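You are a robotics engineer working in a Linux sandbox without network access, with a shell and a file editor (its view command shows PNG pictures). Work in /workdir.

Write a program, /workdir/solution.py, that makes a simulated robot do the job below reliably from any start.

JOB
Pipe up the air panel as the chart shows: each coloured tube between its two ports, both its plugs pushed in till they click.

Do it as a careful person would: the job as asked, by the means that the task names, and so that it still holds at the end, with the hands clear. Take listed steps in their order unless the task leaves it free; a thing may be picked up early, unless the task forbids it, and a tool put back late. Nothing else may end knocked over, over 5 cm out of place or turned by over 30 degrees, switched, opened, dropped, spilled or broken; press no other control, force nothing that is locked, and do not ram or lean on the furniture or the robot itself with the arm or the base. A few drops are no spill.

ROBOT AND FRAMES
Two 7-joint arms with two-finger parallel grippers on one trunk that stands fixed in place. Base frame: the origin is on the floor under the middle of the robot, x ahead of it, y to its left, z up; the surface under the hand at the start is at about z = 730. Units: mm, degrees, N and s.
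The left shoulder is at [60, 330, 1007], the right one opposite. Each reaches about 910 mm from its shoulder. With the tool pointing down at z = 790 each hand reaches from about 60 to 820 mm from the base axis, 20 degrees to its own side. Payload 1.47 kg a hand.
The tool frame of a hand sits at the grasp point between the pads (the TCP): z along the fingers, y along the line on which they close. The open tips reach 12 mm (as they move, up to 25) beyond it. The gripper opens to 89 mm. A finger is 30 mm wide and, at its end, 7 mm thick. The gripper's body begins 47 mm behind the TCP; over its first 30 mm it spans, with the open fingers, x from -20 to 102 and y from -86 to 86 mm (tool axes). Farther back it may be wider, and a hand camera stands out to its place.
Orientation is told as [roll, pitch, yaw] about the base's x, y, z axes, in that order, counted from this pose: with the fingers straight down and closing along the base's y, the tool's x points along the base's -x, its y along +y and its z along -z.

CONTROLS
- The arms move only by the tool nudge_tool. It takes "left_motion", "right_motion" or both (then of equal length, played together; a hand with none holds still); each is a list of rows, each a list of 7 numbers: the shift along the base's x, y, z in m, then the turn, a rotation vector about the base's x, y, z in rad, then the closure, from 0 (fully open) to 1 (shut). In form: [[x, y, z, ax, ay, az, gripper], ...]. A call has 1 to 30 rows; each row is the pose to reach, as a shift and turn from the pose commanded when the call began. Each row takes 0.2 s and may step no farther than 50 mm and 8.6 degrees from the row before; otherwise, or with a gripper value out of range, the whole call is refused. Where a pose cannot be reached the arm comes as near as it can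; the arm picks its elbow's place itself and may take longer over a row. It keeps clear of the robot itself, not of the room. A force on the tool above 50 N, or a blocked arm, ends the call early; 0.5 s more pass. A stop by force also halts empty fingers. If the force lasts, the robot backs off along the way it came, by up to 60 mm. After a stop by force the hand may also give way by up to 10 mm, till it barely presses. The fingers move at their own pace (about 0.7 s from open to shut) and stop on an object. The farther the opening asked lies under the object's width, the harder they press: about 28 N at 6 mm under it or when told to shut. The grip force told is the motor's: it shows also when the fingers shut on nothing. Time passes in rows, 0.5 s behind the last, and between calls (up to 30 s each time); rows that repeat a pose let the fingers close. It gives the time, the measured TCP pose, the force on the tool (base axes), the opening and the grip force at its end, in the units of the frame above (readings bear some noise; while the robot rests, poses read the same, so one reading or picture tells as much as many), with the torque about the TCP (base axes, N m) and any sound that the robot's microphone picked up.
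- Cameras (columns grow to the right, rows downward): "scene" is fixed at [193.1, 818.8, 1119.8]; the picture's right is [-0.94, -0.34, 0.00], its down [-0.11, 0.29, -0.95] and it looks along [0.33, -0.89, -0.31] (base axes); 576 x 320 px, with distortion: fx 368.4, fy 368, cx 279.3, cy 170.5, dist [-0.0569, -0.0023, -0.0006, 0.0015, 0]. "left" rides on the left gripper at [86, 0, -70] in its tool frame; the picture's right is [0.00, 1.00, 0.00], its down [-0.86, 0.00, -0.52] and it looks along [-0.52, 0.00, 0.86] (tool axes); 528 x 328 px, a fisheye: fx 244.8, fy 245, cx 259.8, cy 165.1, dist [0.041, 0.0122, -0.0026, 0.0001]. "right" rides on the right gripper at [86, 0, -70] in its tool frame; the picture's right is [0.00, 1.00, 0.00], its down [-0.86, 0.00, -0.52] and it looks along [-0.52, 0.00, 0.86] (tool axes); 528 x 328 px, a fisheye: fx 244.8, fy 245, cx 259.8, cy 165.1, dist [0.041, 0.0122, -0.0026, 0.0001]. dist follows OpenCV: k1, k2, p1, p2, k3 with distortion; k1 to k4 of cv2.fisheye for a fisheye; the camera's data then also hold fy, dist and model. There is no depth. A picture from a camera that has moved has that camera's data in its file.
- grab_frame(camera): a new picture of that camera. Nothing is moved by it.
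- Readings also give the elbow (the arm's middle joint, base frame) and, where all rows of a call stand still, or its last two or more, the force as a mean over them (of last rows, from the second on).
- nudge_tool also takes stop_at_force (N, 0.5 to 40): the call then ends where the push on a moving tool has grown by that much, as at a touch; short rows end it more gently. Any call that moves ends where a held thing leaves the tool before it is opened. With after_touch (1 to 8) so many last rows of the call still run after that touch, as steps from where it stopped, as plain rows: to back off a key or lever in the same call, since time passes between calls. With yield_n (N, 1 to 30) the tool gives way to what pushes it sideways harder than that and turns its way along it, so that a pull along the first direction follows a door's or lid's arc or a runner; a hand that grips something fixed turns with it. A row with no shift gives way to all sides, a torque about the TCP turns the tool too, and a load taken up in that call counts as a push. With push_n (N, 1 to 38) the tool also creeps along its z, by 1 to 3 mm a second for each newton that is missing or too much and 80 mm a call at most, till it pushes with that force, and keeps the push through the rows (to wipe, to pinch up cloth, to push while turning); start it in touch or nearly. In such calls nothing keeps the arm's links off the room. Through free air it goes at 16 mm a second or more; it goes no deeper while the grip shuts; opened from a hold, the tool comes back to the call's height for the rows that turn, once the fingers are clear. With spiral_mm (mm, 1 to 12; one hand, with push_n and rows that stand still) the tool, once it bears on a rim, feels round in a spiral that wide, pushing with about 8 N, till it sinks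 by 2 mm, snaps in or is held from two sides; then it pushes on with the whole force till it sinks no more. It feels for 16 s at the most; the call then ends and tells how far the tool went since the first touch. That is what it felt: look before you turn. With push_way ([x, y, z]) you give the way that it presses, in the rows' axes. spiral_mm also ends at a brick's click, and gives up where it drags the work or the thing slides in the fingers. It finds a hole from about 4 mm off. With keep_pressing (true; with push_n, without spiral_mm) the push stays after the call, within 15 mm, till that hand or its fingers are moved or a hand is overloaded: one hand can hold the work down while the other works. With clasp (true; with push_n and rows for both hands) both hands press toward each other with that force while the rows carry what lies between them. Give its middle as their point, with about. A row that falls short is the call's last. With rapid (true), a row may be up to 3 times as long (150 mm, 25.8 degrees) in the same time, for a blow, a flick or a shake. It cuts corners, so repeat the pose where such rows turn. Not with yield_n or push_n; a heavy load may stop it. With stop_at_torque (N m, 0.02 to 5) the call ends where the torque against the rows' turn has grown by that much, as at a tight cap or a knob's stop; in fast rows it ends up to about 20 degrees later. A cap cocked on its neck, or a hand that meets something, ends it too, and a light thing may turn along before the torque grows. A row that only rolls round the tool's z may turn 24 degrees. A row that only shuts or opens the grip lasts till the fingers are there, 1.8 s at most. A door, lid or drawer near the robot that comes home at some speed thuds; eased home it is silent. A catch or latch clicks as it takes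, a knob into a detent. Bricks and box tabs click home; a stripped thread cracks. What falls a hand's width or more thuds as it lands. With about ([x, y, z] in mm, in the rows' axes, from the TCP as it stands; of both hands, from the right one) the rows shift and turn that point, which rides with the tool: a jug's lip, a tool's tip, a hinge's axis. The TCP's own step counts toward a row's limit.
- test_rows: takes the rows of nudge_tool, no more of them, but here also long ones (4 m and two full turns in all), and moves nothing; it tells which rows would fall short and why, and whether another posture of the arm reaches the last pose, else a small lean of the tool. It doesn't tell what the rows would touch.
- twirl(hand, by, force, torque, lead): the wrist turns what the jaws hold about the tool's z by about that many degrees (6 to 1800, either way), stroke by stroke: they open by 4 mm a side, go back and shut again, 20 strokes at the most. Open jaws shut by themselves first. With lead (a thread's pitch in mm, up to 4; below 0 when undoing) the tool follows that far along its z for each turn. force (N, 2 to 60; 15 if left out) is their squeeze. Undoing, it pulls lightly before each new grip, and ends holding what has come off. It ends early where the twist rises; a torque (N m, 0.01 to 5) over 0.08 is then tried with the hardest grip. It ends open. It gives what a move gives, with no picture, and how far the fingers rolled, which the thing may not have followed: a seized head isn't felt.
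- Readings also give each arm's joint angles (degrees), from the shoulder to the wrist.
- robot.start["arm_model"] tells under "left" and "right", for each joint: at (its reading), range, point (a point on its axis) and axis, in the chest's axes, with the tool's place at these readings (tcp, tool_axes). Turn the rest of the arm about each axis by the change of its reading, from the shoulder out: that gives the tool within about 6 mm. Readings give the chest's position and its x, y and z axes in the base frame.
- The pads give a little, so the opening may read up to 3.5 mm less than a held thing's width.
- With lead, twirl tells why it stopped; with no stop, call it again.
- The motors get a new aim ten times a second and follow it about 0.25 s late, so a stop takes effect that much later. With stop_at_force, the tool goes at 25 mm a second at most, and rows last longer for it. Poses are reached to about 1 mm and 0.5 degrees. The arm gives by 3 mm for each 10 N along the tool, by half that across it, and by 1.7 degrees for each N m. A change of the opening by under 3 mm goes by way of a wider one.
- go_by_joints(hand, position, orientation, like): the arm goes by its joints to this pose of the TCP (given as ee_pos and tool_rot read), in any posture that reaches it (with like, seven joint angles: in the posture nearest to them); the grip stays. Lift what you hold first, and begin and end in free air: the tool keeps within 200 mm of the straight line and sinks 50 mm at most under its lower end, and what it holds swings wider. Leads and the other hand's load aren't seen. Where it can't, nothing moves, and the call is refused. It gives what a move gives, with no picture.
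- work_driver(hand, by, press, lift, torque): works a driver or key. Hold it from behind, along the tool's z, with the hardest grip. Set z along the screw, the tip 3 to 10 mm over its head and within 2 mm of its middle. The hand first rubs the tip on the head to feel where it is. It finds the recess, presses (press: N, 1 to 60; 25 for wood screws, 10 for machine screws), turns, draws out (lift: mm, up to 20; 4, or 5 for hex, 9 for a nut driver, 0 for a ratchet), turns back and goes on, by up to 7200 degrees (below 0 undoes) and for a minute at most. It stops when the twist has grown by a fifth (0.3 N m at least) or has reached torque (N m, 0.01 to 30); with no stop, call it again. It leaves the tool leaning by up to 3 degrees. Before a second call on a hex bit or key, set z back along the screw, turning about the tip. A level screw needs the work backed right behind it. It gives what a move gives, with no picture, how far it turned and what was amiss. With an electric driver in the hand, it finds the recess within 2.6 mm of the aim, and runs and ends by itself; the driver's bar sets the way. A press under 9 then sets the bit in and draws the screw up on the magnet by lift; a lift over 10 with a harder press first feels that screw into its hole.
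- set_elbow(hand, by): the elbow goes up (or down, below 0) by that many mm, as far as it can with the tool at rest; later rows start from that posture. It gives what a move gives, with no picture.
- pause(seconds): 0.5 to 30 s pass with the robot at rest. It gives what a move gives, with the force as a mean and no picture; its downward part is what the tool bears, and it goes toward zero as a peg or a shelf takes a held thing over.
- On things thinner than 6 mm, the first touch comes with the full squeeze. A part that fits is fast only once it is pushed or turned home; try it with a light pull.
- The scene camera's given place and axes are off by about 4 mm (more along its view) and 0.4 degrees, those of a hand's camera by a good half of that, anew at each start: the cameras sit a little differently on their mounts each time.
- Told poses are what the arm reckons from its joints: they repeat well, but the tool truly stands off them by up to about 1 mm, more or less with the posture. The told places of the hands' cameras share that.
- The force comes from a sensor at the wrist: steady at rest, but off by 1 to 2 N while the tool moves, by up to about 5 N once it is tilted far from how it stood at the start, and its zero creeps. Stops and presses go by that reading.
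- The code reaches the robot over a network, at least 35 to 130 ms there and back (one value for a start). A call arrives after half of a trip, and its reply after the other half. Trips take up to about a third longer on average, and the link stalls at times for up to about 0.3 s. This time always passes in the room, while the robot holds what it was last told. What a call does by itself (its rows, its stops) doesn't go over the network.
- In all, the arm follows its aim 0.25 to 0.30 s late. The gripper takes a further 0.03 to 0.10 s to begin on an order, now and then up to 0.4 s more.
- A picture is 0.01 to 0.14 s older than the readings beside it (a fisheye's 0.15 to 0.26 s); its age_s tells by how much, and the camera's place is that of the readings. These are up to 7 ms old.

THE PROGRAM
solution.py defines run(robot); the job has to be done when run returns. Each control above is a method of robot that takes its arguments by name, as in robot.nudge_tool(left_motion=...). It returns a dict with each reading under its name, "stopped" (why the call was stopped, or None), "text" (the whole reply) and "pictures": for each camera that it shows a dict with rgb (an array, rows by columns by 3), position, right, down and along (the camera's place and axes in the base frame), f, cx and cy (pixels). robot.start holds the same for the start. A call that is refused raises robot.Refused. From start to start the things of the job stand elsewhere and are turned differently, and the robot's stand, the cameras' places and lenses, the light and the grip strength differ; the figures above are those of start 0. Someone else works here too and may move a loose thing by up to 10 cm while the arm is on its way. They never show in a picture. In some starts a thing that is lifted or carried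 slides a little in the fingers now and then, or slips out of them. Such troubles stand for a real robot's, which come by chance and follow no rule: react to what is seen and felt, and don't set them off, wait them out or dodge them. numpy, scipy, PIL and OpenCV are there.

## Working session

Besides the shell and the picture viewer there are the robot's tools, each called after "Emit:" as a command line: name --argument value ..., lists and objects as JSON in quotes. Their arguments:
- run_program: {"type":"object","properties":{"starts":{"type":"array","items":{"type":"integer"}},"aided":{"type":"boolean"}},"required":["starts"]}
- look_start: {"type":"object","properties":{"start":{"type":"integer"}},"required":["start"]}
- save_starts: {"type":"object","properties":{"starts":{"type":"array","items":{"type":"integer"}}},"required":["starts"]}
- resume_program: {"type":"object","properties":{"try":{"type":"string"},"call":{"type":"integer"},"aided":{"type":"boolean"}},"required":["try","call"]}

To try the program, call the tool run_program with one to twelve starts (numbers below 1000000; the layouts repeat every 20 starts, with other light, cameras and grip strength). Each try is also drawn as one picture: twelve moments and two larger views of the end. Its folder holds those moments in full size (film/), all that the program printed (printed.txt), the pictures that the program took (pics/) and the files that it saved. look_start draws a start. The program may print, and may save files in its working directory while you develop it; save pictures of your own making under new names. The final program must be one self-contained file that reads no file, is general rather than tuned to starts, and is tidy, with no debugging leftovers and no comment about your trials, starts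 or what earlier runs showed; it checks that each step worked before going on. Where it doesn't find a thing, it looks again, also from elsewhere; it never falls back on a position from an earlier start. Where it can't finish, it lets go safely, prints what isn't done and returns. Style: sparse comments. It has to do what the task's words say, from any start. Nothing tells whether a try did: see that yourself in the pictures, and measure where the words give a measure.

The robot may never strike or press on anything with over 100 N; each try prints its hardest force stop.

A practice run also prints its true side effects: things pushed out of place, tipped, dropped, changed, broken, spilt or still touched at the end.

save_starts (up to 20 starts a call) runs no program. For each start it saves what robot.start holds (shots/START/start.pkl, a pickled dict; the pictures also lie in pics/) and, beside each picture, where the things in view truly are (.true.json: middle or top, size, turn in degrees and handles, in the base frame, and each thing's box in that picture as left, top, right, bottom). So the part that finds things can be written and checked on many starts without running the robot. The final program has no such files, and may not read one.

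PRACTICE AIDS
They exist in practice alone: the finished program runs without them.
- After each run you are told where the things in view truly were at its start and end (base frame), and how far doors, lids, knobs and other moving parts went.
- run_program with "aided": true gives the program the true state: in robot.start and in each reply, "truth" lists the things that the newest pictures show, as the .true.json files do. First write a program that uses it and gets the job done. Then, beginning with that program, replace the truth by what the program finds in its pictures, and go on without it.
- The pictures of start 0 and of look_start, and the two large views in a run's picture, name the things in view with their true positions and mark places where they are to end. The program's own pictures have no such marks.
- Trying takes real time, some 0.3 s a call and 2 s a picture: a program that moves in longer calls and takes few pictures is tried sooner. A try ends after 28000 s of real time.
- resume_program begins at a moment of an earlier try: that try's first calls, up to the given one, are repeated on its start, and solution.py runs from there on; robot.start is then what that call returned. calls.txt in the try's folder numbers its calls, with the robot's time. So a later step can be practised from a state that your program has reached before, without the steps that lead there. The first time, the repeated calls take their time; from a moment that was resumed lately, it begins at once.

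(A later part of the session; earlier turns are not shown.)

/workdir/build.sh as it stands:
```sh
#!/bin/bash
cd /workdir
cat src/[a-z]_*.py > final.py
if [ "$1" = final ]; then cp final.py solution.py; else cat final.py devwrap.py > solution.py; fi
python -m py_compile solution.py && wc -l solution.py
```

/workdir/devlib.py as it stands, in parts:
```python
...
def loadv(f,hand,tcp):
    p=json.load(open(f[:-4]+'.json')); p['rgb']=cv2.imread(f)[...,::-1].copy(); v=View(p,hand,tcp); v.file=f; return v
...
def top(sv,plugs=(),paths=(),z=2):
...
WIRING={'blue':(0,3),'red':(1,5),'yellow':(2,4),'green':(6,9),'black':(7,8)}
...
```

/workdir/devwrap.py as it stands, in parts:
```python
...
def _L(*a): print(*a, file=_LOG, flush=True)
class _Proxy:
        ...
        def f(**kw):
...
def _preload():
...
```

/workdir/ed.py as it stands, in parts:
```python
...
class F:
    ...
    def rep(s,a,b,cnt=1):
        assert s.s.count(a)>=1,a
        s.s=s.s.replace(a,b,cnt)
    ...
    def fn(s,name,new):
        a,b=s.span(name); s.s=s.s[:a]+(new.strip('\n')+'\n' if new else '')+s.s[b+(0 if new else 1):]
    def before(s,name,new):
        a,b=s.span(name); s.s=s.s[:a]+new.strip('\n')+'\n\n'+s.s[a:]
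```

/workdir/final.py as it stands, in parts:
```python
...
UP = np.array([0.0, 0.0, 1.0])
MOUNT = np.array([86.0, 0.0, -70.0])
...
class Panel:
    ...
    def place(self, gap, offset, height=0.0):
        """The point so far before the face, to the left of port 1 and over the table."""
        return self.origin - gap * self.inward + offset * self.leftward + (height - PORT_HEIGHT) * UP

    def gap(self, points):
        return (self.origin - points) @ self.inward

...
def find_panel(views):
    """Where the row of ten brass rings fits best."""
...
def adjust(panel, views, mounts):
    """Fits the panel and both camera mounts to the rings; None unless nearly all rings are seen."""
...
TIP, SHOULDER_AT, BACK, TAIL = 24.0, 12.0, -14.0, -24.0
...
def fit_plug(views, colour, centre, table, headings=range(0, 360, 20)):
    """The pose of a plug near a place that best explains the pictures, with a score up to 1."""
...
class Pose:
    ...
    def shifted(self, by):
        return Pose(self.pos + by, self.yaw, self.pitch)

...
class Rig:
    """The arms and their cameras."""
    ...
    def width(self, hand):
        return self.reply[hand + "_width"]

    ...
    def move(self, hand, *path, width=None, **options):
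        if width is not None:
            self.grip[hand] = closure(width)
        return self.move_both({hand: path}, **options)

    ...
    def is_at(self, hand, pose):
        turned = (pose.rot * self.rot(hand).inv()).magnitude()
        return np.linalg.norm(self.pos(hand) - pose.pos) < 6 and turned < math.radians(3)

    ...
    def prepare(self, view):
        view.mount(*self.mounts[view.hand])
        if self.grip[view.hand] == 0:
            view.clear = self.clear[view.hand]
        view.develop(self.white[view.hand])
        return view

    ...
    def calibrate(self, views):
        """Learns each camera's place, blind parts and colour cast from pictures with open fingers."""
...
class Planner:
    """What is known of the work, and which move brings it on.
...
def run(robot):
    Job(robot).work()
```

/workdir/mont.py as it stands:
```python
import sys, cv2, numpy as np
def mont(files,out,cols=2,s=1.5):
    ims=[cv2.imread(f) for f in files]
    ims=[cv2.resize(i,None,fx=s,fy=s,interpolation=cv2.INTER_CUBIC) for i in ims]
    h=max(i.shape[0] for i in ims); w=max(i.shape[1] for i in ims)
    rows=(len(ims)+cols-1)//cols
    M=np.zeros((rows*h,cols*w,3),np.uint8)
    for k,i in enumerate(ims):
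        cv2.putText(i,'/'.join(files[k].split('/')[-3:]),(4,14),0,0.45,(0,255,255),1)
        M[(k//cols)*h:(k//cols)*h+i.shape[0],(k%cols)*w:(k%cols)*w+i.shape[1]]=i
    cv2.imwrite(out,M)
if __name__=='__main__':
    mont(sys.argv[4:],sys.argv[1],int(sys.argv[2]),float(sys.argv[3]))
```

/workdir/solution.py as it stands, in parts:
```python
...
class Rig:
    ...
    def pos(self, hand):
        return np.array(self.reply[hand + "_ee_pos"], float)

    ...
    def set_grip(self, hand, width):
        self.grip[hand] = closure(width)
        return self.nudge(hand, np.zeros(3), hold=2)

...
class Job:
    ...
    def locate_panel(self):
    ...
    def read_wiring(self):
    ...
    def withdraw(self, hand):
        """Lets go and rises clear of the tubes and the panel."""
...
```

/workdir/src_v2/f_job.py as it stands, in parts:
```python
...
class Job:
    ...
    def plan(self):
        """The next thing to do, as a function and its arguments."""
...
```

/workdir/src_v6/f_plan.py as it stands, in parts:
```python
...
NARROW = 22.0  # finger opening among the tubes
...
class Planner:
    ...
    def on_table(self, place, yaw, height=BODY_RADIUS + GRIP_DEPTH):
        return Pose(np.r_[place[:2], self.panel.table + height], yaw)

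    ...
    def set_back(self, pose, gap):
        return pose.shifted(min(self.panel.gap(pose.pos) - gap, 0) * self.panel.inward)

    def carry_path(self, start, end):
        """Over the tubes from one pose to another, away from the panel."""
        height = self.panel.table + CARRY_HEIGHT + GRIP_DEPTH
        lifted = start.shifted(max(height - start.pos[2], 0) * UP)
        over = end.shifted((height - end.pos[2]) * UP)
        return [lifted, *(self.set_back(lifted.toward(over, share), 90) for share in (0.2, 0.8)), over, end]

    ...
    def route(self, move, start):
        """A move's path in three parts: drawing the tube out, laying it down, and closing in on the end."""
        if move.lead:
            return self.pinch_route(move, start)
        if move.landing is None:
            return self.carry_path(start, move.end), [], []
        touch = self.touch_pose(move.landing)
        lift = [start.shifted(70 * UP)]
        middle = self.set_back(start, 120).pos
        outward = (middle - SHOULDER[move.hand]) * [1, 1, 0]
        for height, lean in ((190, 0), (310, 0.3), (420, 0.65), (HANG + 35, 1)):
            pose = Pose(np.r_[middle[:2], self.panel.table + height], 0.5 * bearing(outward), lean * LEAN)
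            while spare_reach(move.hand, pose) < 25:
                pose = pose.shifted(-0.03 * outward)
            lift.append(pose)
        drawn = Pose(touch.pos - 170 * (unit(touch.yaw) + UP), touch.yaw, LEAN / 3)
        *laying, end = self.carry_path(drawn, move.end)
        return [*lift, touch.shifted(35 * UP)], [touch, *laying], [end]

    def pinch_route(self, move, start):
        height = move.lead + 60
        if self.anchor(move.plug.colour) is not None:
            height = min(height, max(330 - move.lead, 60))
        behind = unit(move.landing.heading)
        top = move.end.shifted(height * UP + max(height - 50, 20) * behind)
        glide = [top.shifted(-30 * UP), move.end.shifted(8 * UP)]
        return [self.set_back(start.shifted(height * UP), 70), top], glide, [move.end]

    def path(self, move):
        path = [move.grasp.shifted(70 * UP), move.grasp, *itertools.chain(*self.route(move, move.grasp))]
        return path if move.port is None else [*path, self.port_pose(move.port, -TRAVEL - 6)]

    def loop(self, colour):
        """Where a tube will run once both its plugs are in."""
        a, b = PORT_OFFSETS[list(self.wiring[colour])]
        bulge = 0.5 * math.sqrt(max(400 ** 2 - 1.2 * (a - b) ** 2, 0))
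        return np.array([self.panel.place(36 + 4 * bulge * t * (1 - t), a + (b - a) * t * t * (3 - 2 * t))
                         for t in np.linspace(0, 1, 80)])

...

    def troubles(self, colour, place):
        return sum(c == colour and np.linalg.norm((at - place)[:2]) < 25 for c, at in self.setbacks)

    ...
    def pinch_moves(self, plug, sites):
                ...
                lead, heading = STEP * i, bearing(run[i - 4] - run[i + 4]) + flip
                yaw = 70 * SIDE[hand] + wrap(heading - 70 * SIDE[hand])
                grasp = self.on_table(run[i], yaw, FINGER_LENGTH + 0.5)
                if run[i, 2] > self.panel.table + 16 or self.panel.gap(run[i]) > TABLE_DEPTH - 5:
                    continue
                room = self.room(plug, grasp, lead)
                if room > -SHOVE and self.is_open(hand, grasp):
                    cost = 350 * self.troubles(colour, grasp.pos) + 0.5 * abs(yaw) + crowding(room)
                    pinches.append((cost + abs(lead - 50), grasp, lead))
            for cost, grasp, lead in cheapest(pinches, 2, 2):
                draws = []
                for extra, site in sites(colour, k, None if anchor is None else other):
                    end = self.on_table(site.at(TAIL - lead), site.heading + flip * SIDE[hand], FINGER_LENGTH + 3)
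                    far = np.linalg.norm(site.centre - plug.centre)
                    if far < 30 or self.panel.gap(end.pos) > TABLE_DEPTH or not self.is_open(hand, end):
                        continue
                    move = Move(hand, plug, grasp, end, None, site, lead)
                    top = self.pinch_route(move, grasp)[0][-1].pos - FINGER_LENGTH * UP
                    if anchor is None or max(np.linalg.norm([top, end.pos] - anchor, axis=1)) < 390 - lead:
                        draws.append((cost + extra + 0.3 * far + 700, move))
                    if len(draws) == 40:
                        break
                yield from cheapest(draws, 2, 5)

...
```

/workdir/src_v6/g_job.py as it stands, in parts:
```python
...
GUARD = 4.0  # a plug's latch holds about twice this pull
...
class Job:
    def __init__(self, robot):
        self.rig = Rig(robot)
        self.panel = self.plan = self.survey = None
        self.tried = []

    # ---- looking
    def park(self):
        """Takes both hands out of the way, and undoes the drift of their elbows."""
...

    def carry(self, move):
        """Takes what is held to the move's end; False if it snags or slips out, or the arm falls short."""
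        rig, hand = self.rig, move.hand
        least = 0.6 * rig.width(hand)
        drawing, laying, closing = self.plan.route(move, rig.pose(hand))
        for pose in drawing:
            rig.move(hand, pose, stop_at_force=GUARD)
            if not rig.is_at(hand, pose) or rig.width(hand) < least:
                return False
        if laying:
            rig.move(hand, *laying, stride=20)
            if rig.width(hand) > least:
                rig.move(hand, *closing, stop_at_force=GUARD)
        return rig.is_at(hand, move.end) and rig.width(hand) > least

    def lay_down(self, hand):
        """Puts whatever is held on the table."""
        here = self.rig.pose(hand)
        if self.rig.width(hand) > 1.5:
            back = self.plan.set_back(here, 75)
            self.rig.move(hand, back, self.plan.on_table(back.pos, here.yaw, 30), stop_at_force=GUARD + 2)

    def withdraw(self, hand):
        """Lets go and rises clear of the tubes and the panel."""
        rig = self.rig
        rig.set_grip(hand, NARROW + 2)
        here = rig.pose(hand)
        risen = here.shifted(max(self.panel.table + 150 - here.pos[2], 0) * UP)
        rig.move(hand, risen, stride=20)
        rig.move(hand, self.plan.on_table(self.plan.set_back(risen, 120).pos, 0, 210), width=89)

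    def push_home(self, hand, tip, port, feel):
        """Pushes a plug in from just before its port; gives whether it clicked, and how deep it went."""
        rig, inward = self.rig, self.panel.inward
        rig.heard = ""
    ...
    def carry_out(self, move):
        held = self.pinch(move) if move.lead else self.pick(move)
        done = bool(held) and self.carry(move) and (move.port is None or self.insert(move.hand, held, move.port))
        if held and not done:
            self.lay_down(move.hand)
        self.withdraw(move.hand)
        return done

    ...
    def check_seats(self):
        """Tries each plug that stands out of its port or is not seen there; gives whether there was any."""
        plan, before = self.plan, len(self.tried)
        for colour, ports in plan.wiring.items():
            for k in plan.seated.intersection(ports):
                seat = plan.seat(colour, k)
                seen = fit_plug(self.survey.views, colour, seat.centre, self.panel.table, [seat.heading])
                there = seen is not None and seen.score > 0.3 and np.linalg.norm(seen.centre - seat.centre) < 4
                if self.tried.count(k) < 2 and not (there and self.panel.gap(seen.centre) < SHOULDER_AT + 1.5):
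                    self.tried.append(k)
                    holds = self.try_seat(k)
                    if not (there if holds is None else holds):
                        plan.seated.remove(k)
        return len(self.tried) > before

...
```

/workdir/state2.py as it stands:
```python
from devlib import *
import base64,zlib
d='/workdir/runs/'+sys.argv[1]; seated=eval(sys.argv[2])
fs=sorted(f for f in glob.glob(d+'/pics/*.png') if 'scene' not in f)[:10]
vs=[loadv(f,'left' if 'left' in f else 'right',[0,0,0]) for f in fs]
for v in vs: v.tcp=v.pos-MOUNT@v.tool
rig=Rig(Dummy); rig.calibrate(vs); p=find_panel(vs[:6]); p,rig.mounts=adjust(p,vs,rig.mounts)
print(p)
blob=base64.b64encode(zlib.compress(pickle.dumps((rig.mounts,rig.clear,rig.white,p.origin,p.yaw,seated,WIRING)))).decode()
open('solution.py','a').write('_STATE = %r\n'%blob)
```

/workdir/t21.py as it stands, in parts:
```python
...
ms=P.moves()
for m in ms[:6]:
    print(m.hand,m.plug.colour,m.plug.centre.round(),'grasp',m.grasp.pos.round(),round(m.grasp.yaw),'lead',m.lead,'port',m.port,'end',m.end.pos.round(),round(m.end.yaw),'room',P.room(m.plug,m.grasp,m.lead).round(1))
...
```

View /workdir/v/a.png

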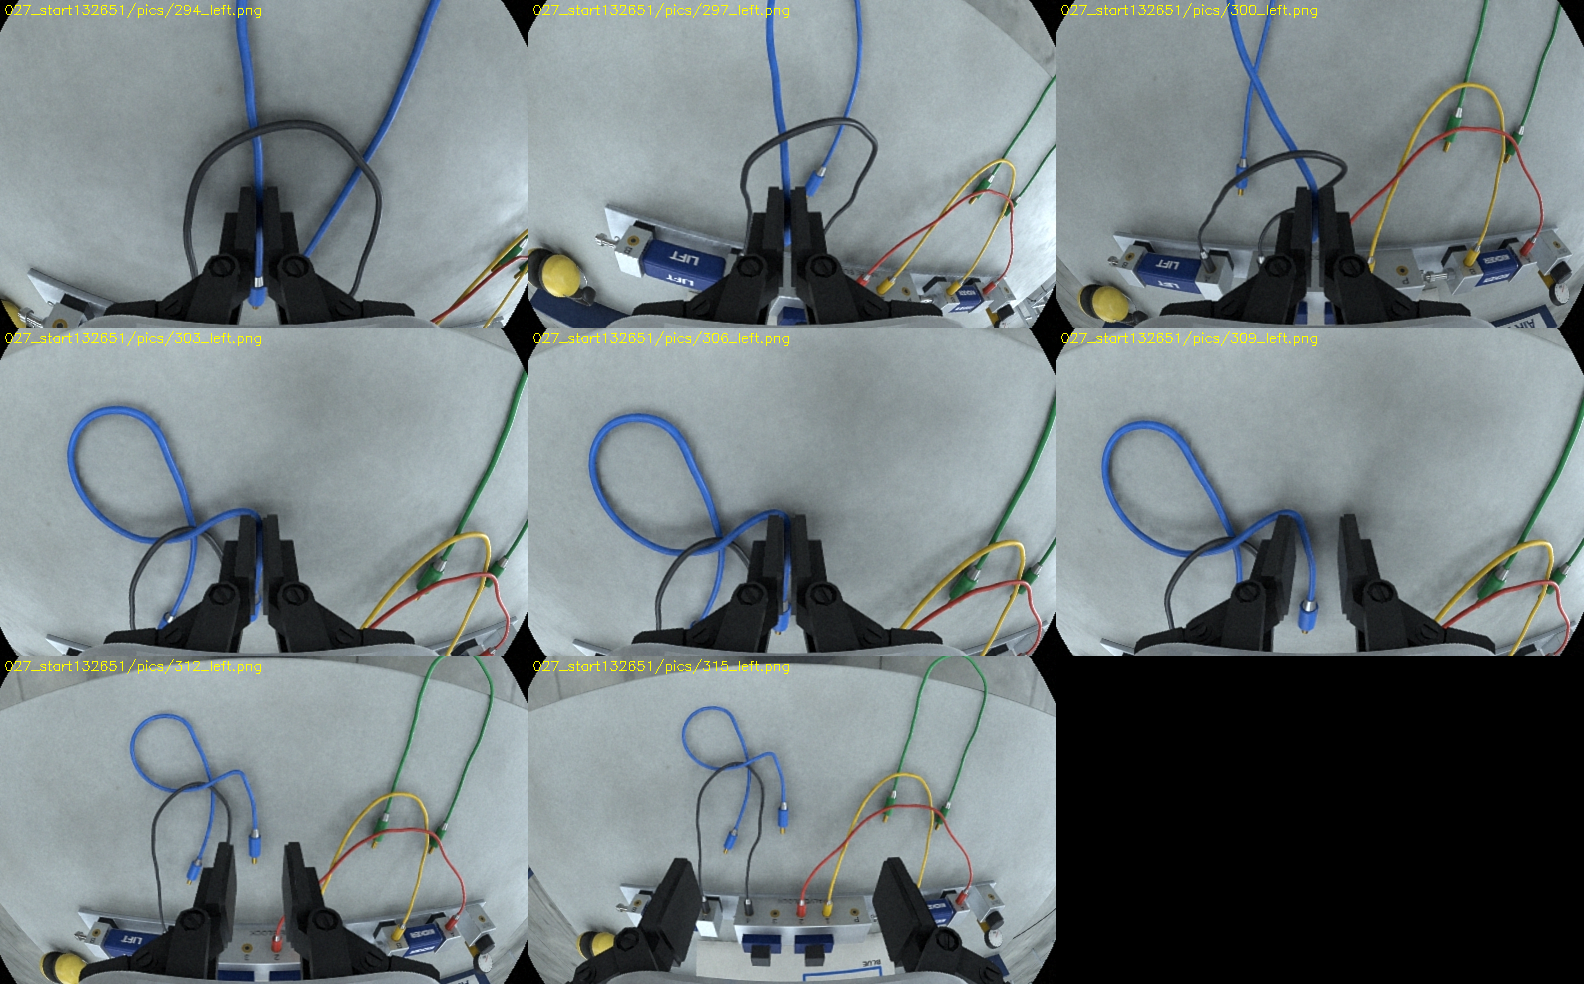

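```bash
cd /workdir; cat > t22.py <<'EOF'
from devlib import *
from multiprocessing import Pool
def lv(f):
    v=loadv(f,'left' if 'left' in f.split('/')[-1] else 'right',[0,0,0]); v.tcp=v.pos-MOUNT@v.tool; return v
def one(d):
    fs=sorted(f for f in glob.glob(d+'/pics/*.png') if 'scene' not in f)
    vs=[lv(f) for f in fs[:10]]
    rig=Rig(Dummy); rig.calibrate(vs[:6]); p=find_panel(vs[:6]); p,_=adjust(p,vs[:6],rig.mounts); rig.calibrate(vs); p,rig.mounts=adjust(p,vs,rig.mounts)
    views=[rig.prepare(lv(f)) for f in fs[-4:]]
    P=Planner(p,WIRING); out={}
    for c,ks in WIRING.items():
        for k in ks:
            seat=P.seat(c,k); s=fit_plug(views,c,seat.centre,p.table,[seat.heading])
            out[k]=(p.gap(s.centre)-12,s.centre[2]-seat.centre[2],s.score,np.linalg.norm(s.centre-seat.centre))
    return d.split('/')[-1],p.origin,np.array([out[k] for k in range(10)])
if __name__=='__main__':
    ds=sorted(glob.glob('/workdir/runs/022_*')+glob.glob('/workdir/runs/025_*'))
    R=Pool(4).map(one,ds); pickle.dump(R,open('/tmp/seat.pkl','wb'))
    np.set_printoptions(precision=1)
    for n,o,a in R: print('%-16s'%n,o,a[:,0],'dz',a[:,1].mean().round(1),'minscore %.2f maxd %.1f'%(a[:,2].min(),a[:,3].max()))
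    A=np.array([a[:,0] for _,_,a in R]); print(A.mean(0),A.std(0)); B=A-np.median(A,1,keepdims=True); print(B.mean(0),B.std(0))
EOF
nproc; time python t22.py
```

```text
2
022_start114957  [634.3  99.7 775.1] [-0.6 -0.9 -0.6 -0.4 -0.2 -0.9 -0.4 -0.1  0.3 -1.2] dz 0.3 minscore 0.37 maxd 2.9
022_start143360  [634.8  -0.6 774. ] [-0.8 -1.8 -1.9 -0.6 -0.9 -1.4 -0.8 -1.8 -1.  -1. ] dz 0.3 minscore 0.37 maxd 3.2
022_start217722  [583.8 -51.7 774.3] [-0.4 -1.  -2.1 -0.4 -0.8 -1.2 -0.6 -0.9 -0.9 -1.6] dz 0.0 minscore 0.42 maxd 2.1
022_start444441  [635.  148.7 774.1] [-0.4 -1.  -0.7 -0.   0.1 -0.7 -0.1 -0.6 -1.1 -1.7] dz 0.4 minscore 0.42 maxd 1.7
022_start499303  [584.9  -1.8 774. ] [-0.5 -1.2 -1.5 -0.   0.4 -0.2  0.2  0.1  0.6 -0.4] dz 1.3 minscore 0.42 maxd 3.2
022_start537505  [534.8 150.2 774.8] [-0.1 -0.9 -0.   0.5  0.3 -0.4  0.6  0.4  0.2  0.5] dz 0.5 minscore 0.35 maxd 1.3
022_start685110  [534.5 150.2 775. ] [-0.7 -1.3 -0.7 -0.2 -0.4 -0.9 -0.4 -0.7 -1.7 -0.8] dz 0.1 minscore 0.34 maxd 1.8
022_start722399  [683.9  98.6 773.3] [-0.8 -1.  -0.4  0.6  0.2 -0.2  0.4 -0.4 -1.3 -0.1] dz 0.9 minscore 0.38 maxd 1.7
022_start783866  [634.2  -1.  774.5] [-0.7 -1.4 -1.3 -0.7 -0.8 -1.2 -0.9 -1.1 -1.  -1.3] dz 0.0 minscore 0.42 maxd 1.6
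022_start83293   [534.7  49.2 774.8] [-0.8 -0.7 -1.   0.1  0.  -0.1  0.5 -1.3 -1.6  0.6] dz 0.5 minscore 0.38 maxd 1.6
022_start873188  [635.3 148.6 774.7] [-0.5 -1.  -0.5 -0.2 -0.2 -0.8  0.  -0.8 -0.5 -0.5] dz 0.6 minscore 0.40 maxd 1.5
022_start96027   [534.1  49.  774.9] [-1.4 -1.4  0.4  0.4  0.3  0.7  0.4 -0.1 -0.2 -0.4] dz 1.1 minscore 0.43 maxd 2.6
025_start111575  [583.9  99.1 776.7] [-0.6 -1.   0.5  0.4  0.  -0.5 -0.2 -2.5 -0.5 -1.1] dz 1.2 minscore 0.37 maxd 3.8
025_start132651  [583.8  48.8 774.9] [-1.1 -1.1 -0.8 -0.6 -0.8 -1.2 -0.8 -1.4  0.4 -1.4] dz -0.3 minscore 0.39 maxd 1.9
025_start138898  [635.1  48.8 774.6] [-0.3 -0.6  1.2  0.9  0.7  0.3  0.3 -0.6 -0.6  0.9] dz 1.1 minscore 0.34 maxd 2.6
025_start301404  [583.9  49.9 774.9] [-0.7 -1.4 -1.5 -0.4 -0.5 -1.1 -0.5 -0.6 -0.9 -1.2] dz 0.5 minscore 0.41 maxd 1.7
025_start335456  [534.1  99.4 773.5] [-1.5 -1.5 -0.6 -0.  -0.3 -0.9 -0.2 -2.2 -1.8 -0.9] dz 0.5 minscore 0.37 maxd 2.3
025_start568114  [683.9  -0.8 774.3] [-0.4 -0.7 -0.6  0.2 -0.3 -0.7 -0.6 -1.1 -0.5 -0.7] dz 0.7 minscore 0.36 maxd 2.1
025_start588392  [534.6 -49.6 775.1] [-0.5 -0.9 -0.8  0.3 -0.1 -0.6 -0.1 -1.1 -1.9 -1. ] dz 0.6 minscore 0.41 maxd 1.9
025_start69149   [584.7  49.4 774.6] [-1.4 -1.4 -0.5  0.4  0.4 -0.3  0.6  0.1  0.2  0.2] dz -0.2 minscore 0.35 maxd 2.5
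[-0.7 -1.1 -0.7  0.  -0.1 -0.6 -0.1 -0.8 -0.7 -0.7] [0.4 0.3 0.8 0.4 0.4 0.5 0.5 0.7 0.7 0.7]
[-0.2 -0.6 -0.2  0.5  0.3 -0.1  0.4 -0.4 -0.2 -0.2] [0.5 0.4 0.6 0.3 0.2 0.3 0.2 0.6 0.7 0.5]
real	0m22.925s
user	0m43.886s
sys	0m1.188s
```

```bash
cd /workdir; cp -r src src_v7; cat > /tmp/e3.py <<'EOF'
from ed import F
with F('src/f_plan.py') as f:
    f.rep('''        """A move's path in three parts: drawing the tube out, laying it down, and closing in on the end."""
''','''        """The poses through which a move takes what it holds."""
''')
    f.rep('return self.carry_path(start, move.end), [], []','return self.carry_path(start, move.end)')
    f.rep('''        *laying, end = self.carry_path(drawn, move.end)
        return [*lift, touch.shifted(35 * UP)], [touch, *laying], [end]
''','''        return [*lift, touch.shifted(35 * UP), touch, *self.carry_path(drawn, move.end)]
''')
    f.rep('''        glide = [top.shifted(-30 * UP), move.end.shifted(8 * UP)]
        return [self.set_back(start.shifted(height * UP), 70), top], glide, [move.end]
''','''        glide = [top.shifted(-30 * UP), move.end.shifted(8 * UP), move.end]
        return [self.set_back(start.shifted(height * UP), 70), top, *glide]
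''')
    f.rep('*itertools.chain(*self.route(move, move.grasp))]','*self.route(move, move.grasp)]')
    f.rep('self.pinch_route(move, grasp)[0][-1].pos','self.pinch_route(move, grasp)[1].pos')
    f.before('troubles','''    def is_enclosed(self, place):
        """Whether a place lies within the loop of a finished tube, which could catch round the fingers."""
        loops = [t.run[:, :2] for colour, t in self.tubes.items() if self.seated.issuperset(self.wiring[colour])]
        return any(cv2.pointPolygonTest(loop.astype(np.float32), place[:2].tolist(), False) > 0 for loop in loops)
''')
    f.rep('pinches.append((cost + abs(lead - 50), grasp, lead))','pinches.append((cost + abs(lead - 50) + 400 * self.is_enclosed(grasp.pos), grasp, lead))')
with F('src/g_job.py') as f:
    f.rep('        self.tried = []\n','        self.tried, self.tugged = [], set()\n')
    f.fn('carry','''    def carry(self, move):
        """Takes what is held to the move's end; False if it snags or slips out, or the arm falls short."""
        rig, hand = self.rig, move.hand
        least = 0.6 * rig.width(hand)
        for pose in self.plan.route(move, rig.pose(hand)):
            rig.move(hand, pose, stop_at_force=GUARD)
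            if not rig.is_at(hand, pose) or rig.width(hand) < least:
                return False
        return True
''')
    f.rep('''        if held and not done:
            self.lay_down(move.hand)
''','''        if held and not done:
            self.tugged |= self.plan.seated
            self.lay_down(move.hand)
''')
    f.rep('''        """Tries each plug that stands out of its port or is not seen there; gives whether there was any."""
''','''        """Tries each plug that a snag may have tugged or that does not look home; gives whether there was any."""
''')
    f.rep('''                if self.tried.count(k) < 2 and not (there and self.panel.gap(seen.centre) < SHOULDER_AT + 1.5):
                    self.tried.append(k)
''','''                home = there and self.panel.gap(seen.centre) < SHOULDER_AT + 1.5
                if k in self.tugged or not home and self.tried.count(k) < 2:
                    self.tried.append(k)
                    self.tugged.discard(k)
''')
EOF
PYTHONPATH=. python /tmp/e3.py; diff -r src_v7 src | grep '^>' | awk 'length>122'; sed -i "s/^print(\[\[(q.pos.round().*/print([(q.pos.round(),round(q.yaw)) for q in P.route(ms[0],ms[0].grasp)])/; s/for m in ms\[:6\]:/for m in ms[:14]:/" t21.py; python t21.py 273 283 "[1,2,4,5,7,8]"; sed -n '/def check_seats/,$p' src/g_job.py
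```

```text
{'blue': [(array([468., -97., 736.]), 0, np.float64(0.89)), (array([ 491., -112.,  736.]), 14, np.float64(0.87))], 'red': [], 'yellow': [], 'green': [(array([429., 213., 736.]), -7, np.float64(0.67)), (array([416., 123., 736.]), -5, np.float64(0.58))], 'black': []}
left green [429. 213. 736.] grasp [355. 223. 755.] -3 lead 51.0 port None end [339.  19. 758.] 0 room 11.9
right green [429. 213. 736.] grasp [355. 223. 755.] -3 lead 51.0 port None end [339.  19. 758.] 0 room 11.9
left green [429. 213. 736.] grasp [355. 223. 755.] -3 lead 51.0 port None end [319.   4. 758.] 0 room 11.9
right green [429. 213. 736.] grasp [355. 223. 755.] -3 lead 51.0 port None end [319.   4. 758.] 0 room 11.9
left green [429. 213. 736.] grasp [343. 223. 755.] -6 lead 63.0 port None end [327.  19. 758.] 0 room 11.8
right green [429. 213. 736.] grasp [343. 223. 755.] -6 lead 63.0 port None end [327.  19. 758.] 0 room 11.8
left green [429. 213. 736.] grasp [343. 223. 755.] -6 lead 63.0 port None end [307.   4. 758.] 0 room 11.8
right green [429. 213. 736.] grasp [343. 223. 755.] -6 lead 63.0 port None end [307.   4. 758.] 0 room 11.8
left green [416. 123. 736.] grasp [341. 131. 755.] -10 lead 51.0 port None end [ 419. -221.  758.] 0 room 12.0
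right green [416. 123. 736.] grasp [341. 131. 755.] -10 lead 51.0 port None end [ 419. -221.  758.] 0 room 12.0
left green [416. 123. 736.] grasp [341. 131. 755.] -10 lead 51.0 port None end [ 419. -251.  758.] 0 room 12.0
right green [416. 123. 736.] grasp [341. 131. 755.] -10 lead 51.0 port None end [ 419. -251.  758.] 0 room 12.0
left green [416. 123. 736.] grasp [318. 136. 755.] -7 lead 75.0 port None end [ 395. -221.  758.] 0 room 11.9
right green [416. 123. 736.] grasp [318. 136. 755.] -7 lead 75.0 port None end [ 395. -221.  758.] 0 room 11.9
[(array([355., 223., 866.]), -3), (array([400.,  19., 869.]), 0), (array([400.,  19., 839.]), 0), (array([339.,  19., 766.]), 0), (array([339.,  19., 758.]), 0)]
    def check_seats(self):
        """Tries each plug that a snag may have tugged or that does not look home; gives whether there was any."""
        plan, before = self.plan, len(self.tried)
        for colour, ports in plan.wiring.items():
            for k in plan.seated.intersection(ports):
                seat = plan.seat(colour, k)
                seen = fit_plug(self.survey.views, colour, seat.centre, self.panel.table, [seat.heading])
                there = seen is not None and seen.score > 0.3 and np.linalg.norm(seen.centre - seat.centre) < 4
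                home = there and self.panel.gap(seen.centre) < SHOULDER_AT + 1.5
                if k in self.tugged or not home and self.tried.count(k) < 2:
                    self.tried.append(k)
                    self.tugged.discard(k)
                    holds = self.try_seat(k)
                    if not (there if holds is None else holds):
                        plan.seated.remove(k)
        return len(self.tried) > before

    def next_move(self):
        return next((m for m in self.plan.moves() if self.rig.can_reach(m.hand, self.plan.path(m))), None)

    def work(self):
        if not self.locate_panel():
            print("Not done: the panel's ports were not found.")
            return
        wiring = self.read_wiring()
        if not wiring:
            print("Not done: the chart could not be read.")
            return
        plan = self.plan = Planner(self.panel, wiring)
        colours = {k: colour for colour, ports in wiring.items() for k in ports}
        idle = 0
        for _ in range(MOST_MOVES):
            self.take_stock(shift=(0, 15, -15)[idle])
            move = self.next_move()
            if move is not None:
                idle = 0
                if self.carry_out(move) and move.port is not None:
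                    plan.seated.add(move.port)
                else:
                    plan.setbacks.append((move.plug.colour, move.grasp.pos))
            elif not self.check_seats():
                idle += 1
                if idle == 3 or plan.seated == set(colours):
                    break
        for k in sorted(set(colours) - plan.seated):
            print(f"Not done: the {colours[k]} tube is not in port {PORT_NAMES[k]}.")
```

```bash
cd /workdir; ./build.sh && python state2.py 025_start132651 "[1,2,4,5,7,8]" && cat >> solution.py <<'EOF'
def run(robot):
    _preload()
    job = Job(_Proxy(robot)); rig = job.rig; job.locate_panel(); job.plan = Planner(job.panel, job.read_wiring())
    hand = 'left'; rig.grip[hand] = 1.0
    _L(robot.start['text'][:900].replace('\n', ' | '))
    def tr():
        rig.robot.grab_frame(camera=hand); rig.robot.grab_frame(camera='scene')
        _L('   TRUTH', [(t['name'][:5], t['centre']) for t in _T.get('truth', []) if t['name'] in ('black plug', 'blue plug')])
    call = Rig.call
    def call2(self, **k):
        r = call(self, **k)
        if self.reply['stopped']: _L('      ', self.reply['text'][:500].replace('\n', ' | '))
        tr(); return r
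    Rig.call = call2
    tr()
    job.lay_down(hand); job.withdraw(hand)
EOF
python -m py_compile solution.py
```

```text
1484 solution.py
Panel(origin=array([583.81,  48.79, 774.91]), yaw=np.float64(-0.027612593296584758))
```

Emit:
resume_program --try "025_start132651" --call 252 --aided true

```text
start 132651: the program ran to its end; ended at 543 s after 14 calls; force stops 1, the hardest at 56 N; side effects: none; picture: runs/028_start132651/film.png
truly, at the start (base frame, mm): blue air tube middle [358.0, -100.0, 734.0]; blue plug middle [468.0, -22.0, 736.0], turned -74.0 degrees; blue plug middle [492.0, -109.0, 736.0], turned -76.0 degrees; red air tube middle [306.0, -169.0, 735.0]; red plug middle [425.0, -105.0, 736.0], turned -81.0 degrees; red plug middle [440.0, -194.0, 736.0], turned -81.0 degrees; yellow air tube middle [398.0, 283.0, 733.0]; yellow plug middle [530.0, 311.0, 736.0], turned -98.0 degrees; yellow plug middle [519.0, 221.0, 736.0], turned -98.0 degrees; green air tube middle [299.0, 187.0, 733.0]; green plug middle [431.0, 214.0, 736.0], turned -98.0 degrees; green plug middle [419.0, 125.0, 736.0], turned -98.0 degrees; black air tube middle [352.0, -93.0, 735.0]; black plug middle [488.0, -68.0, 736.0], turned -99.0 degrees; black plug middle [466.0, -159.0, 736.0], turned -97.0 degrees
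truly, at the end (base frame, mm): blue air tube middle [352.0, -104.0, 735.0]; blue plug middle [469.0, -90.0, 737.0], turned -98.0 degrees; blue plug middle [461.0, -46.0, 738.0], turned -57.0 degrees; red air tube middle [467.0, 152.0, 759.0]; red plug middle [574.0, 295.0, 775.0], turned -90.0 degrees; red plug middle [574.0, 10.0, 775.0], turned -90.0 degrees; yellow air tube middle [451.0, 129.0, 753.0]; yellow plug middle [574.0, 190.0, 774.0], turned -90.0 degrees; yellow plug middle [574.0, 50.0, 775.0], turned -90.0 degrees; green air tube middle [299.0, 186.0, 733.0]; green plug middle [431.0, 214.0, 737.0], turned -97.0 degrees; green plug middle [418.0, 123.0, 737.0], turned -95.0 degrees; black air tube middle [441.0, -107.0, 748.0]; black plug middle [562.0, -63.0, 737.0], turned -69.0 degrees; black plug middle [573.0, -140.0, 775.0], turned -90.0 degrees; tube chart middle [831.0, 7.0, 863.0], turned -85.0 degrees
```

```bash
cd /workdir; ./build.sh final; cut -c1-1000 runs/028_start132651/log.txt; python mont.py v/a.png 3 1.0 $(ls runs/028_start132651/pics/*left.png | head -6)
```

```text
1346 solution.py
time: 534.7 | left_ee_pos: [374.2, -16.1, 771.1] | left_tool_rot: [-1.5, -2.3, 0.8] | left_wrist_force: [6.9, -2.2, 1.4] | left_wrist_torque: [-0.12, -0.15, 0.02] | left_width: 3.2 | left_grip_force: 28.3 | left_joint angles: [-94.6, -22.4, 143.9, 130.8, 24.4, 30.4, -148.6] | left_elbow: [103.0, 181.9, 1262.1] | right_ee_pos: [369.8, -378.7, 979.7] | right_tool_rot: [0.0, -10.0, -15.2] | right_wrist_force: [0.2, 0.4, 0.3] | right_wrist_torque: [-0.07, 0.04, 0.01] | right_width: 89.0 | right_grip_force: 0.1 | right_joint angles: [-136.1, 55.6, 139.6, 149.4, -39.5, 72.8, -138.9] | right_elbow: [-74.0, -507.3, 1204.9] | left joints allow a turn about the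 tool's z of: [40.0, -350.0] | chest position: [0.0, 0.2, 1006.9] | chest axes: [[1.0, 0.0, -0.0001], [0.0, 1.0, 0.0], [0.0001, 0.0, 1.0]] | stopped in row 1 (left hand): the force on the tool changed by as much as was asked; the commanded pose now lies on the row's line, as far a
   TRUTH [('blue ', [468.0, -94.0, 737.0]), ('blue ', [450.0, -21.0, 738.0]), ('black', [572.0, -69.0, 774.0]), ('black', [573.0, -139.0, 775.0])]
    #3 t=536 l [376.1, -17.1, 762.1] [-0.1, -0.1, 0.9] F [8.4, -2.7, 2.3] w 3.2 j [-96, 145, -149]   
   TRUTH [('blue ', [468.0, -93.0, 737.0]), ('blue ', [452.0, -21.0, 737.0]), ('black', [572.0, -69.0, 774.0]), ('black', [573.0, -139.0, 775.0])]
    #6 t=540 l [378.5, -18.0, 763.4] [-0.4, -0.5, 1.1] F [0.2, 0.3, 0.3] w 24.3 j [-96, 144, -149]   
   TRUTH [('blue ', [468.0, -94.0, 737.0]), ('blue ', [455.0, -20.0, 737.0]), ('black', [572.0, -69.0, 774.0]), ('black', [573.0, -139.0, 775.0])]
    #9 t=542 l [378.0, -15.2, 875.1] [0.5, -0.4, 1.6] F [16.2, -6.3, -6.7] w 25.6 j [-86, 132, -137]   
   TRUTH [('blue ', [470.0, -86.0, 737.0]), ('blue ', [414.0, -29.0, 781.0]), ('black', [572.0, -69.0, 777.0]), ('black', [573.0, -138.0, 776.0])]
    #12 t=543 l [391.4, -5.4, 928.5] [2.2, -1.4, 4.1] F [1.2, 1.9, 0.8] w 89.0 j [-83, 128, -131] pop, thud stopped in row 3 (left hand): the force on the tool passed its limit a 
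       time: 543.1 | left_ee_pos: [391.4, -5.4, 928.5] | left_tool_rot: [2.2, -1.4, 4.1] | left_wrist_force: [1.2, 1.9, 0.8] | left_wrist_torque: [-0.23, 0.14, -0.05] | left_width: 89.0 | left_grip_force: 0.1 | left_joint angles: [-83.0, -5.4, 128.3, 119.4, 2.0, 58.1, -131.6] | left_elbow: [94.0, 266.1, 1296.0] | right_ee_pos: [369.7, -378.2, 979.9] | right_tool_rot: [0.0, -10.1, -15.2] | right_wrist_force: [-0.2, 1.0, 0.4] | right_wrist_torque: [-0.14, -0.01, 0.0] | right_width: 89.0 | right_grip_force: 0.0 | right_joint angles: [
   TRUTH [('blue ', [469.0, -90.0, 737.0]), ('blue ', [461.0, -46.0, 738.0]), ('black', [562.0, -63.0, 737.0]), ('black', [573.0, -140.0, 775.0])]
```

View /workdir/v/a.png

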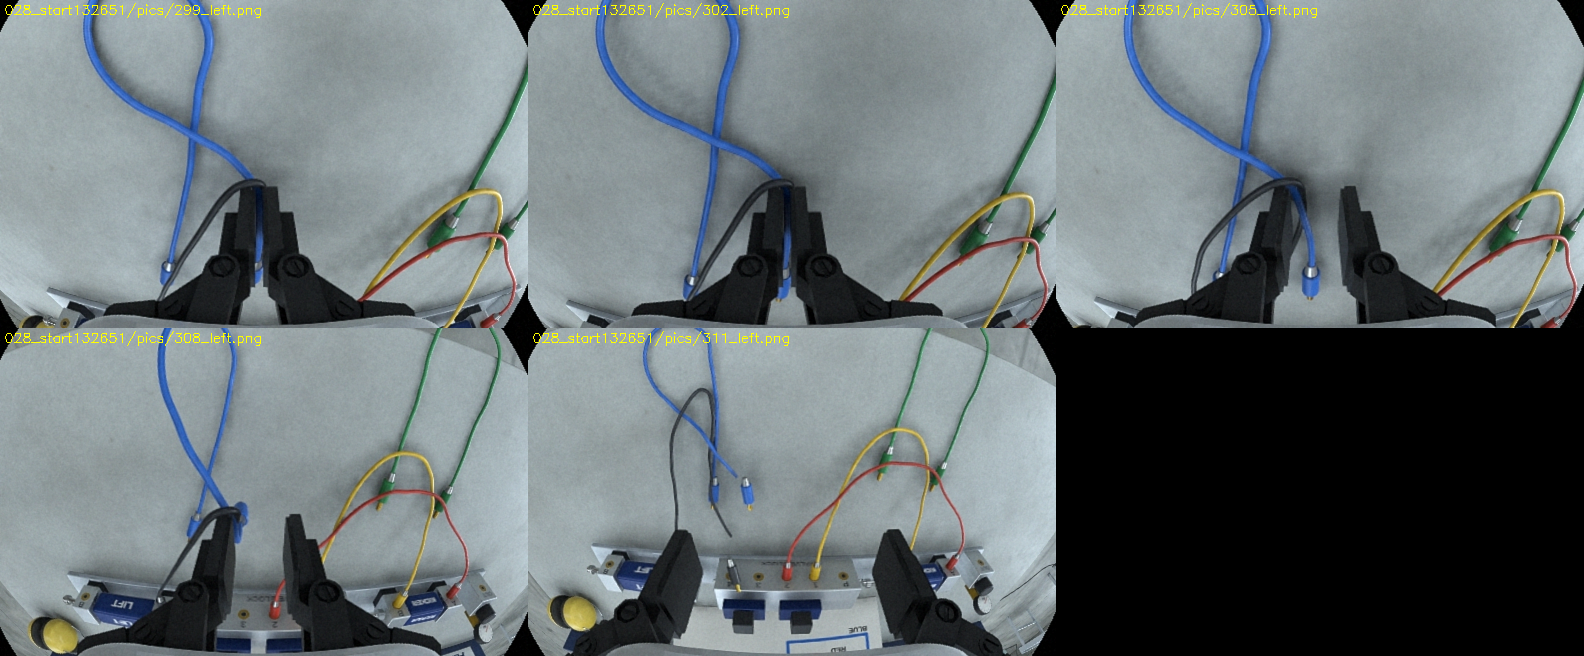

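```bash
cd /workdir; cat > /tmp/e4.py <<'EOF'
from ed import F
with F('src/f_plan.py') as f:
    f.before('carry_path','''    def slackened(self, pose):
        """A little nearer the panel, which eases any plugged-in tube that has caught on the hand."""
        return pose.shifted(np.clip(self.panel.gap(pose.pos) - 75, 0, 45) * self.panel.inward)
''')
with F('src/g_job.py') as f:
    f.rep('''            self.rig.move(hand, back, self.plan.on_table(back.pos, here.yaw, 30), stop_at_force=GUARD + 2)
''','''            down = self.plan.on_table(self.plan.slackened(back).pos, here.yaw, 30)
            self.rig.move(hand, back, down, stop_at_force=GUARD + 2)
''')
    f.fn('withdraw','''    def withdraw(self, hand):
        """Lets go and rises clear; a tube that clings to the fingers is given slack till it drops off."""
        rig, plan = self.rig, self.plan
        rig.set_grip(hand, NARROW + 2)
        for _ in range(4):
            here = rig.pose(hand)
            if rig.move(hand, here.shifted(max(self.panel.table + 150 - here.pos[2], 0) * UP), stop_at_force=GUARD):
                break
            self.tugged |= plan.seated
            rig.move(hand, plan.slackened(rig.pose(hand)), stop_at_force=GUARD)
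        rig.move(hand, plan.on_table(plan.set_back(rig.pose(hand), 120).pos, 0, 210), width=89)
''')
EOF
PYTHONPATH=. python /tmp/e4.py; cat > /tmp/tail.py <<'EOF'
def run(robot):
    _preload()
    job = Job(_Proxy(robot)); rig = job.rig; job.locate_panel(); job.plan = Planner(job.panel, job.read_wiring())
    hand = 'left'; rig.grip[hand] = 1.0
    def tr():
        rig.robot.grab_frame(camera=hand); rig.robot.grab_frame(camera='scene')
        _L('   TRUTH', [(t['name'][:5], t['centre']) for t in _T.get('truth', []) if t['name'] in ('black plug', 'blue plug')])
    call = Rig.call
    def call2(self, **k):
        r = call(self, **k); tr(); return r
    Rig.call = call2
    if _LAY: job.lay_down(hand)
    job.withdraw(hand); job.park()
EOF
./build.sh && python state2.py 025_start132651 "[1,2,4,5,7,8]" && cat /tmp/tail.py >> solution.py && echo "_LAY = False" >> solution.py; python -m py_compile solution.py
```

```text
1492 solution.py
Panel(origin=array([583.81,  48.79, 774.91]), yaw=np.float64(-0.027612593296584758))
```

Emit:
resume_program --try "025_start132651" --call 252 --aided true

```text
start 132651: the program ran to its end; ended at 551 s after 18 calls; force stops 0; side effects: none; picture: runs/029_start132651/film.png
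truly, at the start (base frame, mm): blue air tube middle [358.0, -100.0, 734.0]; blue plug middle [468.0, -22.0, 736.0], turned -74.0 degrees; blue plug middle [492.0, -109.0, 736.0], turned -76.0 degrees; red air tube middle [306.0, -169.0, 735.0]; red plug middle [425.0, -105.0, 736.0], turned -81.0 degrees; red plug middle [440.0, -194.0, 736.0], turned -81.0 degrees; yellow air tube middle [398.0, 283.0, 733.0]; yellow plug middle [530.0, 311.0, 736.0], turned -98.0 degrees; yellow plug middle [519.0, 221.0, 736.0], turned -98.0 degrees; green air tube middle [299.0, 187.0, 733.0]; green plug middle [431.0, 214.0, 736.0], turned -98.0 degrees; green plug middle [419.0, 125.0, 736.0], turned -98.0 degrees; black air tube middle [352.0, -93.0, 735.0]; black plug middle [488.0, -68.0, 736.0], turned -99.0 degrees; black plug middle [466.0, -159.0, 736.0], turned -97.0 degrees
truly, at the end (base frame, mm): blue air tube middle [343.0, -69.0, 734.0]; blue plug middle [468.0, -93.0, 737.0], turned -110.0 degrees; blue plug middle [447.0, -18.0, 737.0], turned -55.0 degrees; red air tube middle [467.0, 152.0, 759.0]; red plug middle [574.0, 295.0, 775.0], turned -90.0 degrees; red plug middle [574.0, 10.0, 775.0], turned -90.0 degrees; yellow air tube middle [451.0, 129.0, 753.0]; yellow plug middle [574.0, 190.0, 774.0], turned -90.0 degrees; yellow plug middle [574.0, 50.0, 775.0], turned -90.0 degrees; green air tube middle [299.0, 186.0, 733.0]; green plug middle [431.0, 214.0, 737.0], turned -97.0 degrees; green plug middle [418.0, 123.0, 737.0], turned -95.0 degrees; black air tube middle [447.0, -89.0, 755.0]; black plug middle [572.0, -69.0, 775.0], turned -92.0 degrees; black plug middle [573.0, -139.0, 775.0], turned -92.0 degrees
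```

```bash
cd /workdir; cut -c1-200 runs/029_start132651/log.txt; echo "_LAY = True" >> solution.py
```

```text
    #1 t=537 l [374.8, -16.8, 771.5] [-1.7, -2.7, 1.0] F [0.5, -0.1, 0.2] w 24.3 j [-94, 143, -148]   
   TRUTH [('blue ', [468.0, -94.0, 737.0]), ('blue ', [452.0, -20.0, 738.0]), ('black', [572.0, -69.0, 775.0]), ('black', [573.0, -139.0, 775.0])]
    #4 t=540 l [371.8, -14.7, 828.8] [0.5, -1.6, 0.7] F [3.4, -1.6, -0.3] w 25.0 j [-87, 135, -140]  stopped in row 2 (left hand): the force on the tool changed by as much 
   TRUTH [('blue ', [469.0, -90.0, 737.0]), ('blue ', [427.0, -18.0, 750.0]), ('black', [572.0, -69.0, 775.0]), ('black', [573.0, -139.0, 775.0])]
    #7 t=543 l [415.3, -14.9, 827.9] [0.2, -1.6, 0.6] F [-0.1, 0.3, 0.2] w 24.3 j [-93, 136, -148]   
   TRUTH [('blue ', [468.0, -93.0, 737.0]), ('blue ', [447.0, -18.0, 737.0]), ('black', [572.0, -69.0, 775.0]), ('black', [573.0, -139.0, 775.0])]
    #10 t=546 l [415.4, -14.9, 880.0] [0.2, -1.6, 0.6] F [0.2, 0.3, 0.0] w 24.3 j [-89, 131, -144]   
   TRUTH [('blue ', [468.0, -93.0, 737.0]), ('blue ', [447.0, -18.0, 737.0]), ('black', [572.0, -69.0, 775.0]), ('black', [573.0, -139.0, 775.0])]
    #13 t=548 l [415.3, -15.1, 940.8] [-0.2, 0.0, 0.0] F [0.4, 0.4, 0.2] w 89.0 j [-87, 128, -142]   
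   TRUTH [('blue ', [468.0, -93.0, 737.0]), ('blue ', [447.0, -18.0, 737.0]), ('black', [572.0, -69.0, 775.0]), ('black', [573.0, -139.0, 775.0])]
   TRUTH [('blue ', [468.0, -93.0, 737.0]), ('blue ', [447.0, -18.0, 737.0]), ('black', [572.0, -69.0, 775.0]), ('black', [573.0, -139.0, 775.0])]
```

Emit:
resume_program --try "025_start132651" --call 252 --aided true

```text
start 132651: the program ran to its end; ended at 550 s after 15 calls; force stops 0; side effects: none; picture: runs/030_start132651/film.png
truly, at the start (base frame, mm): blue air tube middle [358.0, -100.0, 734.0]; blue plug middle [468.0, -22.0, 736.0], turned -74.0 degrees; blue plug middle [492.0, -109.0, 736.0], turned -76.0 degrees; red air tube middle [306.0, -169.0, 735.0]; red plug middle [425.0, -105.0, 736.0], turned -81.0 degrees; red plug middle [440.0, -194.0, 736.0], turned -81.0 degrees; yellow air tube middle [398.0, 283.0, 733.0]; yellow plug middle [530.0, 311.0, 736.0], turned -98.0 degrees; yellow plug middle [519.0, 221.0, 736.0], turned -98.0 degrees; green air tube middle [299.0, 187.0, 733.0]; green plug middle [431.0, 214.0, 736.0], turned -98.0 degrees; green plug middle [419.0, 125.0, 736.0], turned -98.0 degrees; black air tube middle [352.0, -93.0, 735.0]; black plug middle [488.0, -68.0, 736.0], turned -99.0 degrees; black plug middle [466.0, -159.0, 736.0], turned -97.0 degrees
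truly, at the end (base frame, mm): blue air tube middle [360.0, -62.0, 735.0]; blue plug middle [468.0, -94.0, 737.0], turned -111.0 degrees; blue plug middle [489.0, -29.0, 737.0], turned -82.0 degrees; red air tube middle [467.0, 152.0, 759.0]; red plug middle [574.0, 295.0, 775.0], turned -90.0 degrees; red plug middle [574.0, 10.0, 775.0], turned -90.0 degrees; yellow air tube middle [451.0, 129.0, 753.0]; yellow plug middle [574.0, 190.0, 774.0], turned -90.0 degrees; yellow plug middle [574.0, 50.0, 775.0], turned -90.0 degrees; green air tube middle [299.0, 186.0, 733.0]; green plug middle [431.0, 214.0, 737.0], turned -97.0 degrees; green plug middle [418.0, 123.0, 737.0], turned -95.0 degrees; black air tube middle [450.0, -80.0, 753.0]; black plug middle [572.0, -70.0, 775.0], turned -92.0 degrees; black plug middle [573.0, -139.0, 775.0], turned -92.0 degrees
```

```bash
cd /workdir; ./build.sh final; cut -c1-200 runs/030_start132651/log.txt
```

```text
1354 solution.py
    #1 t=538 l [414.5, -15.7, 759.2] [0.4, 1.0, 0.4] F [-0.6, -0.5, 2.8] w 3.2 j [-102, 146, -154]   
   TRUTH [('blue ', [468.0, -93.0, 737.0]), ('blue ', [490.0, -24.0, 737.0]), ('black', [572.0, -70.0, 775.0]), ('black', [573.0, -139.0, 775.0])]
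    #4 t=539 l [415.6, -15.0, 758.5] [0.4, 1.0, 0.4] F [0.6, 1.4, 2.2] w 24.3 j [-102, 146, -155]   
   TRUTH [('blue ', [468.0, -93.0, 737.0]), ('blue ', [491.0, -25.0, 737.0]), ('black', [572.0, -70.0, 775.0]), ('black', [573.0, -139.0, 775.0])]
    #7 t=545 l [415.5, -14.6, 879.9] [-0.1, 0.8, 0.3] F [0.2, 0.4, 0.0] w 24.3 j [-95, 137, -145]   
   TRUTH [('blue ', [468.0, -94.0, 737.0]), ('blue ', [489.0, -29.0, 737.0]), ('black', [572.0, -70.0, 775.0]), ('black', [573.0, -139.0, 775.0])]
    #10 t=547 l [415.7, -15.2, 940.0] [-0.2, 0.1, 0.3] F [0.3, 0.4, 0.1] w 89.0 j [-91, 133, -141]   
   TRUTH [('blue ', [468.0, -94.0, 737.0]), ('blue ', [489.0, -29.0, 737.0]), ('black', [572.0, -70.0, 775.0]), ('black', [573.0, -139.0, 775.0])]
   TRUTH [('blue ', [468.0, -94.0, 737.0]), ('blue ', [489.0, -29.0, 737.0]), ('black', [572.0, -70.0, 775.0]), ('black', [573.0, -139.0, 775.0])]
```

```bash
cd /workdir; cp -r src src_v8; ./build.sh
```

```text
1492 solution.py
```

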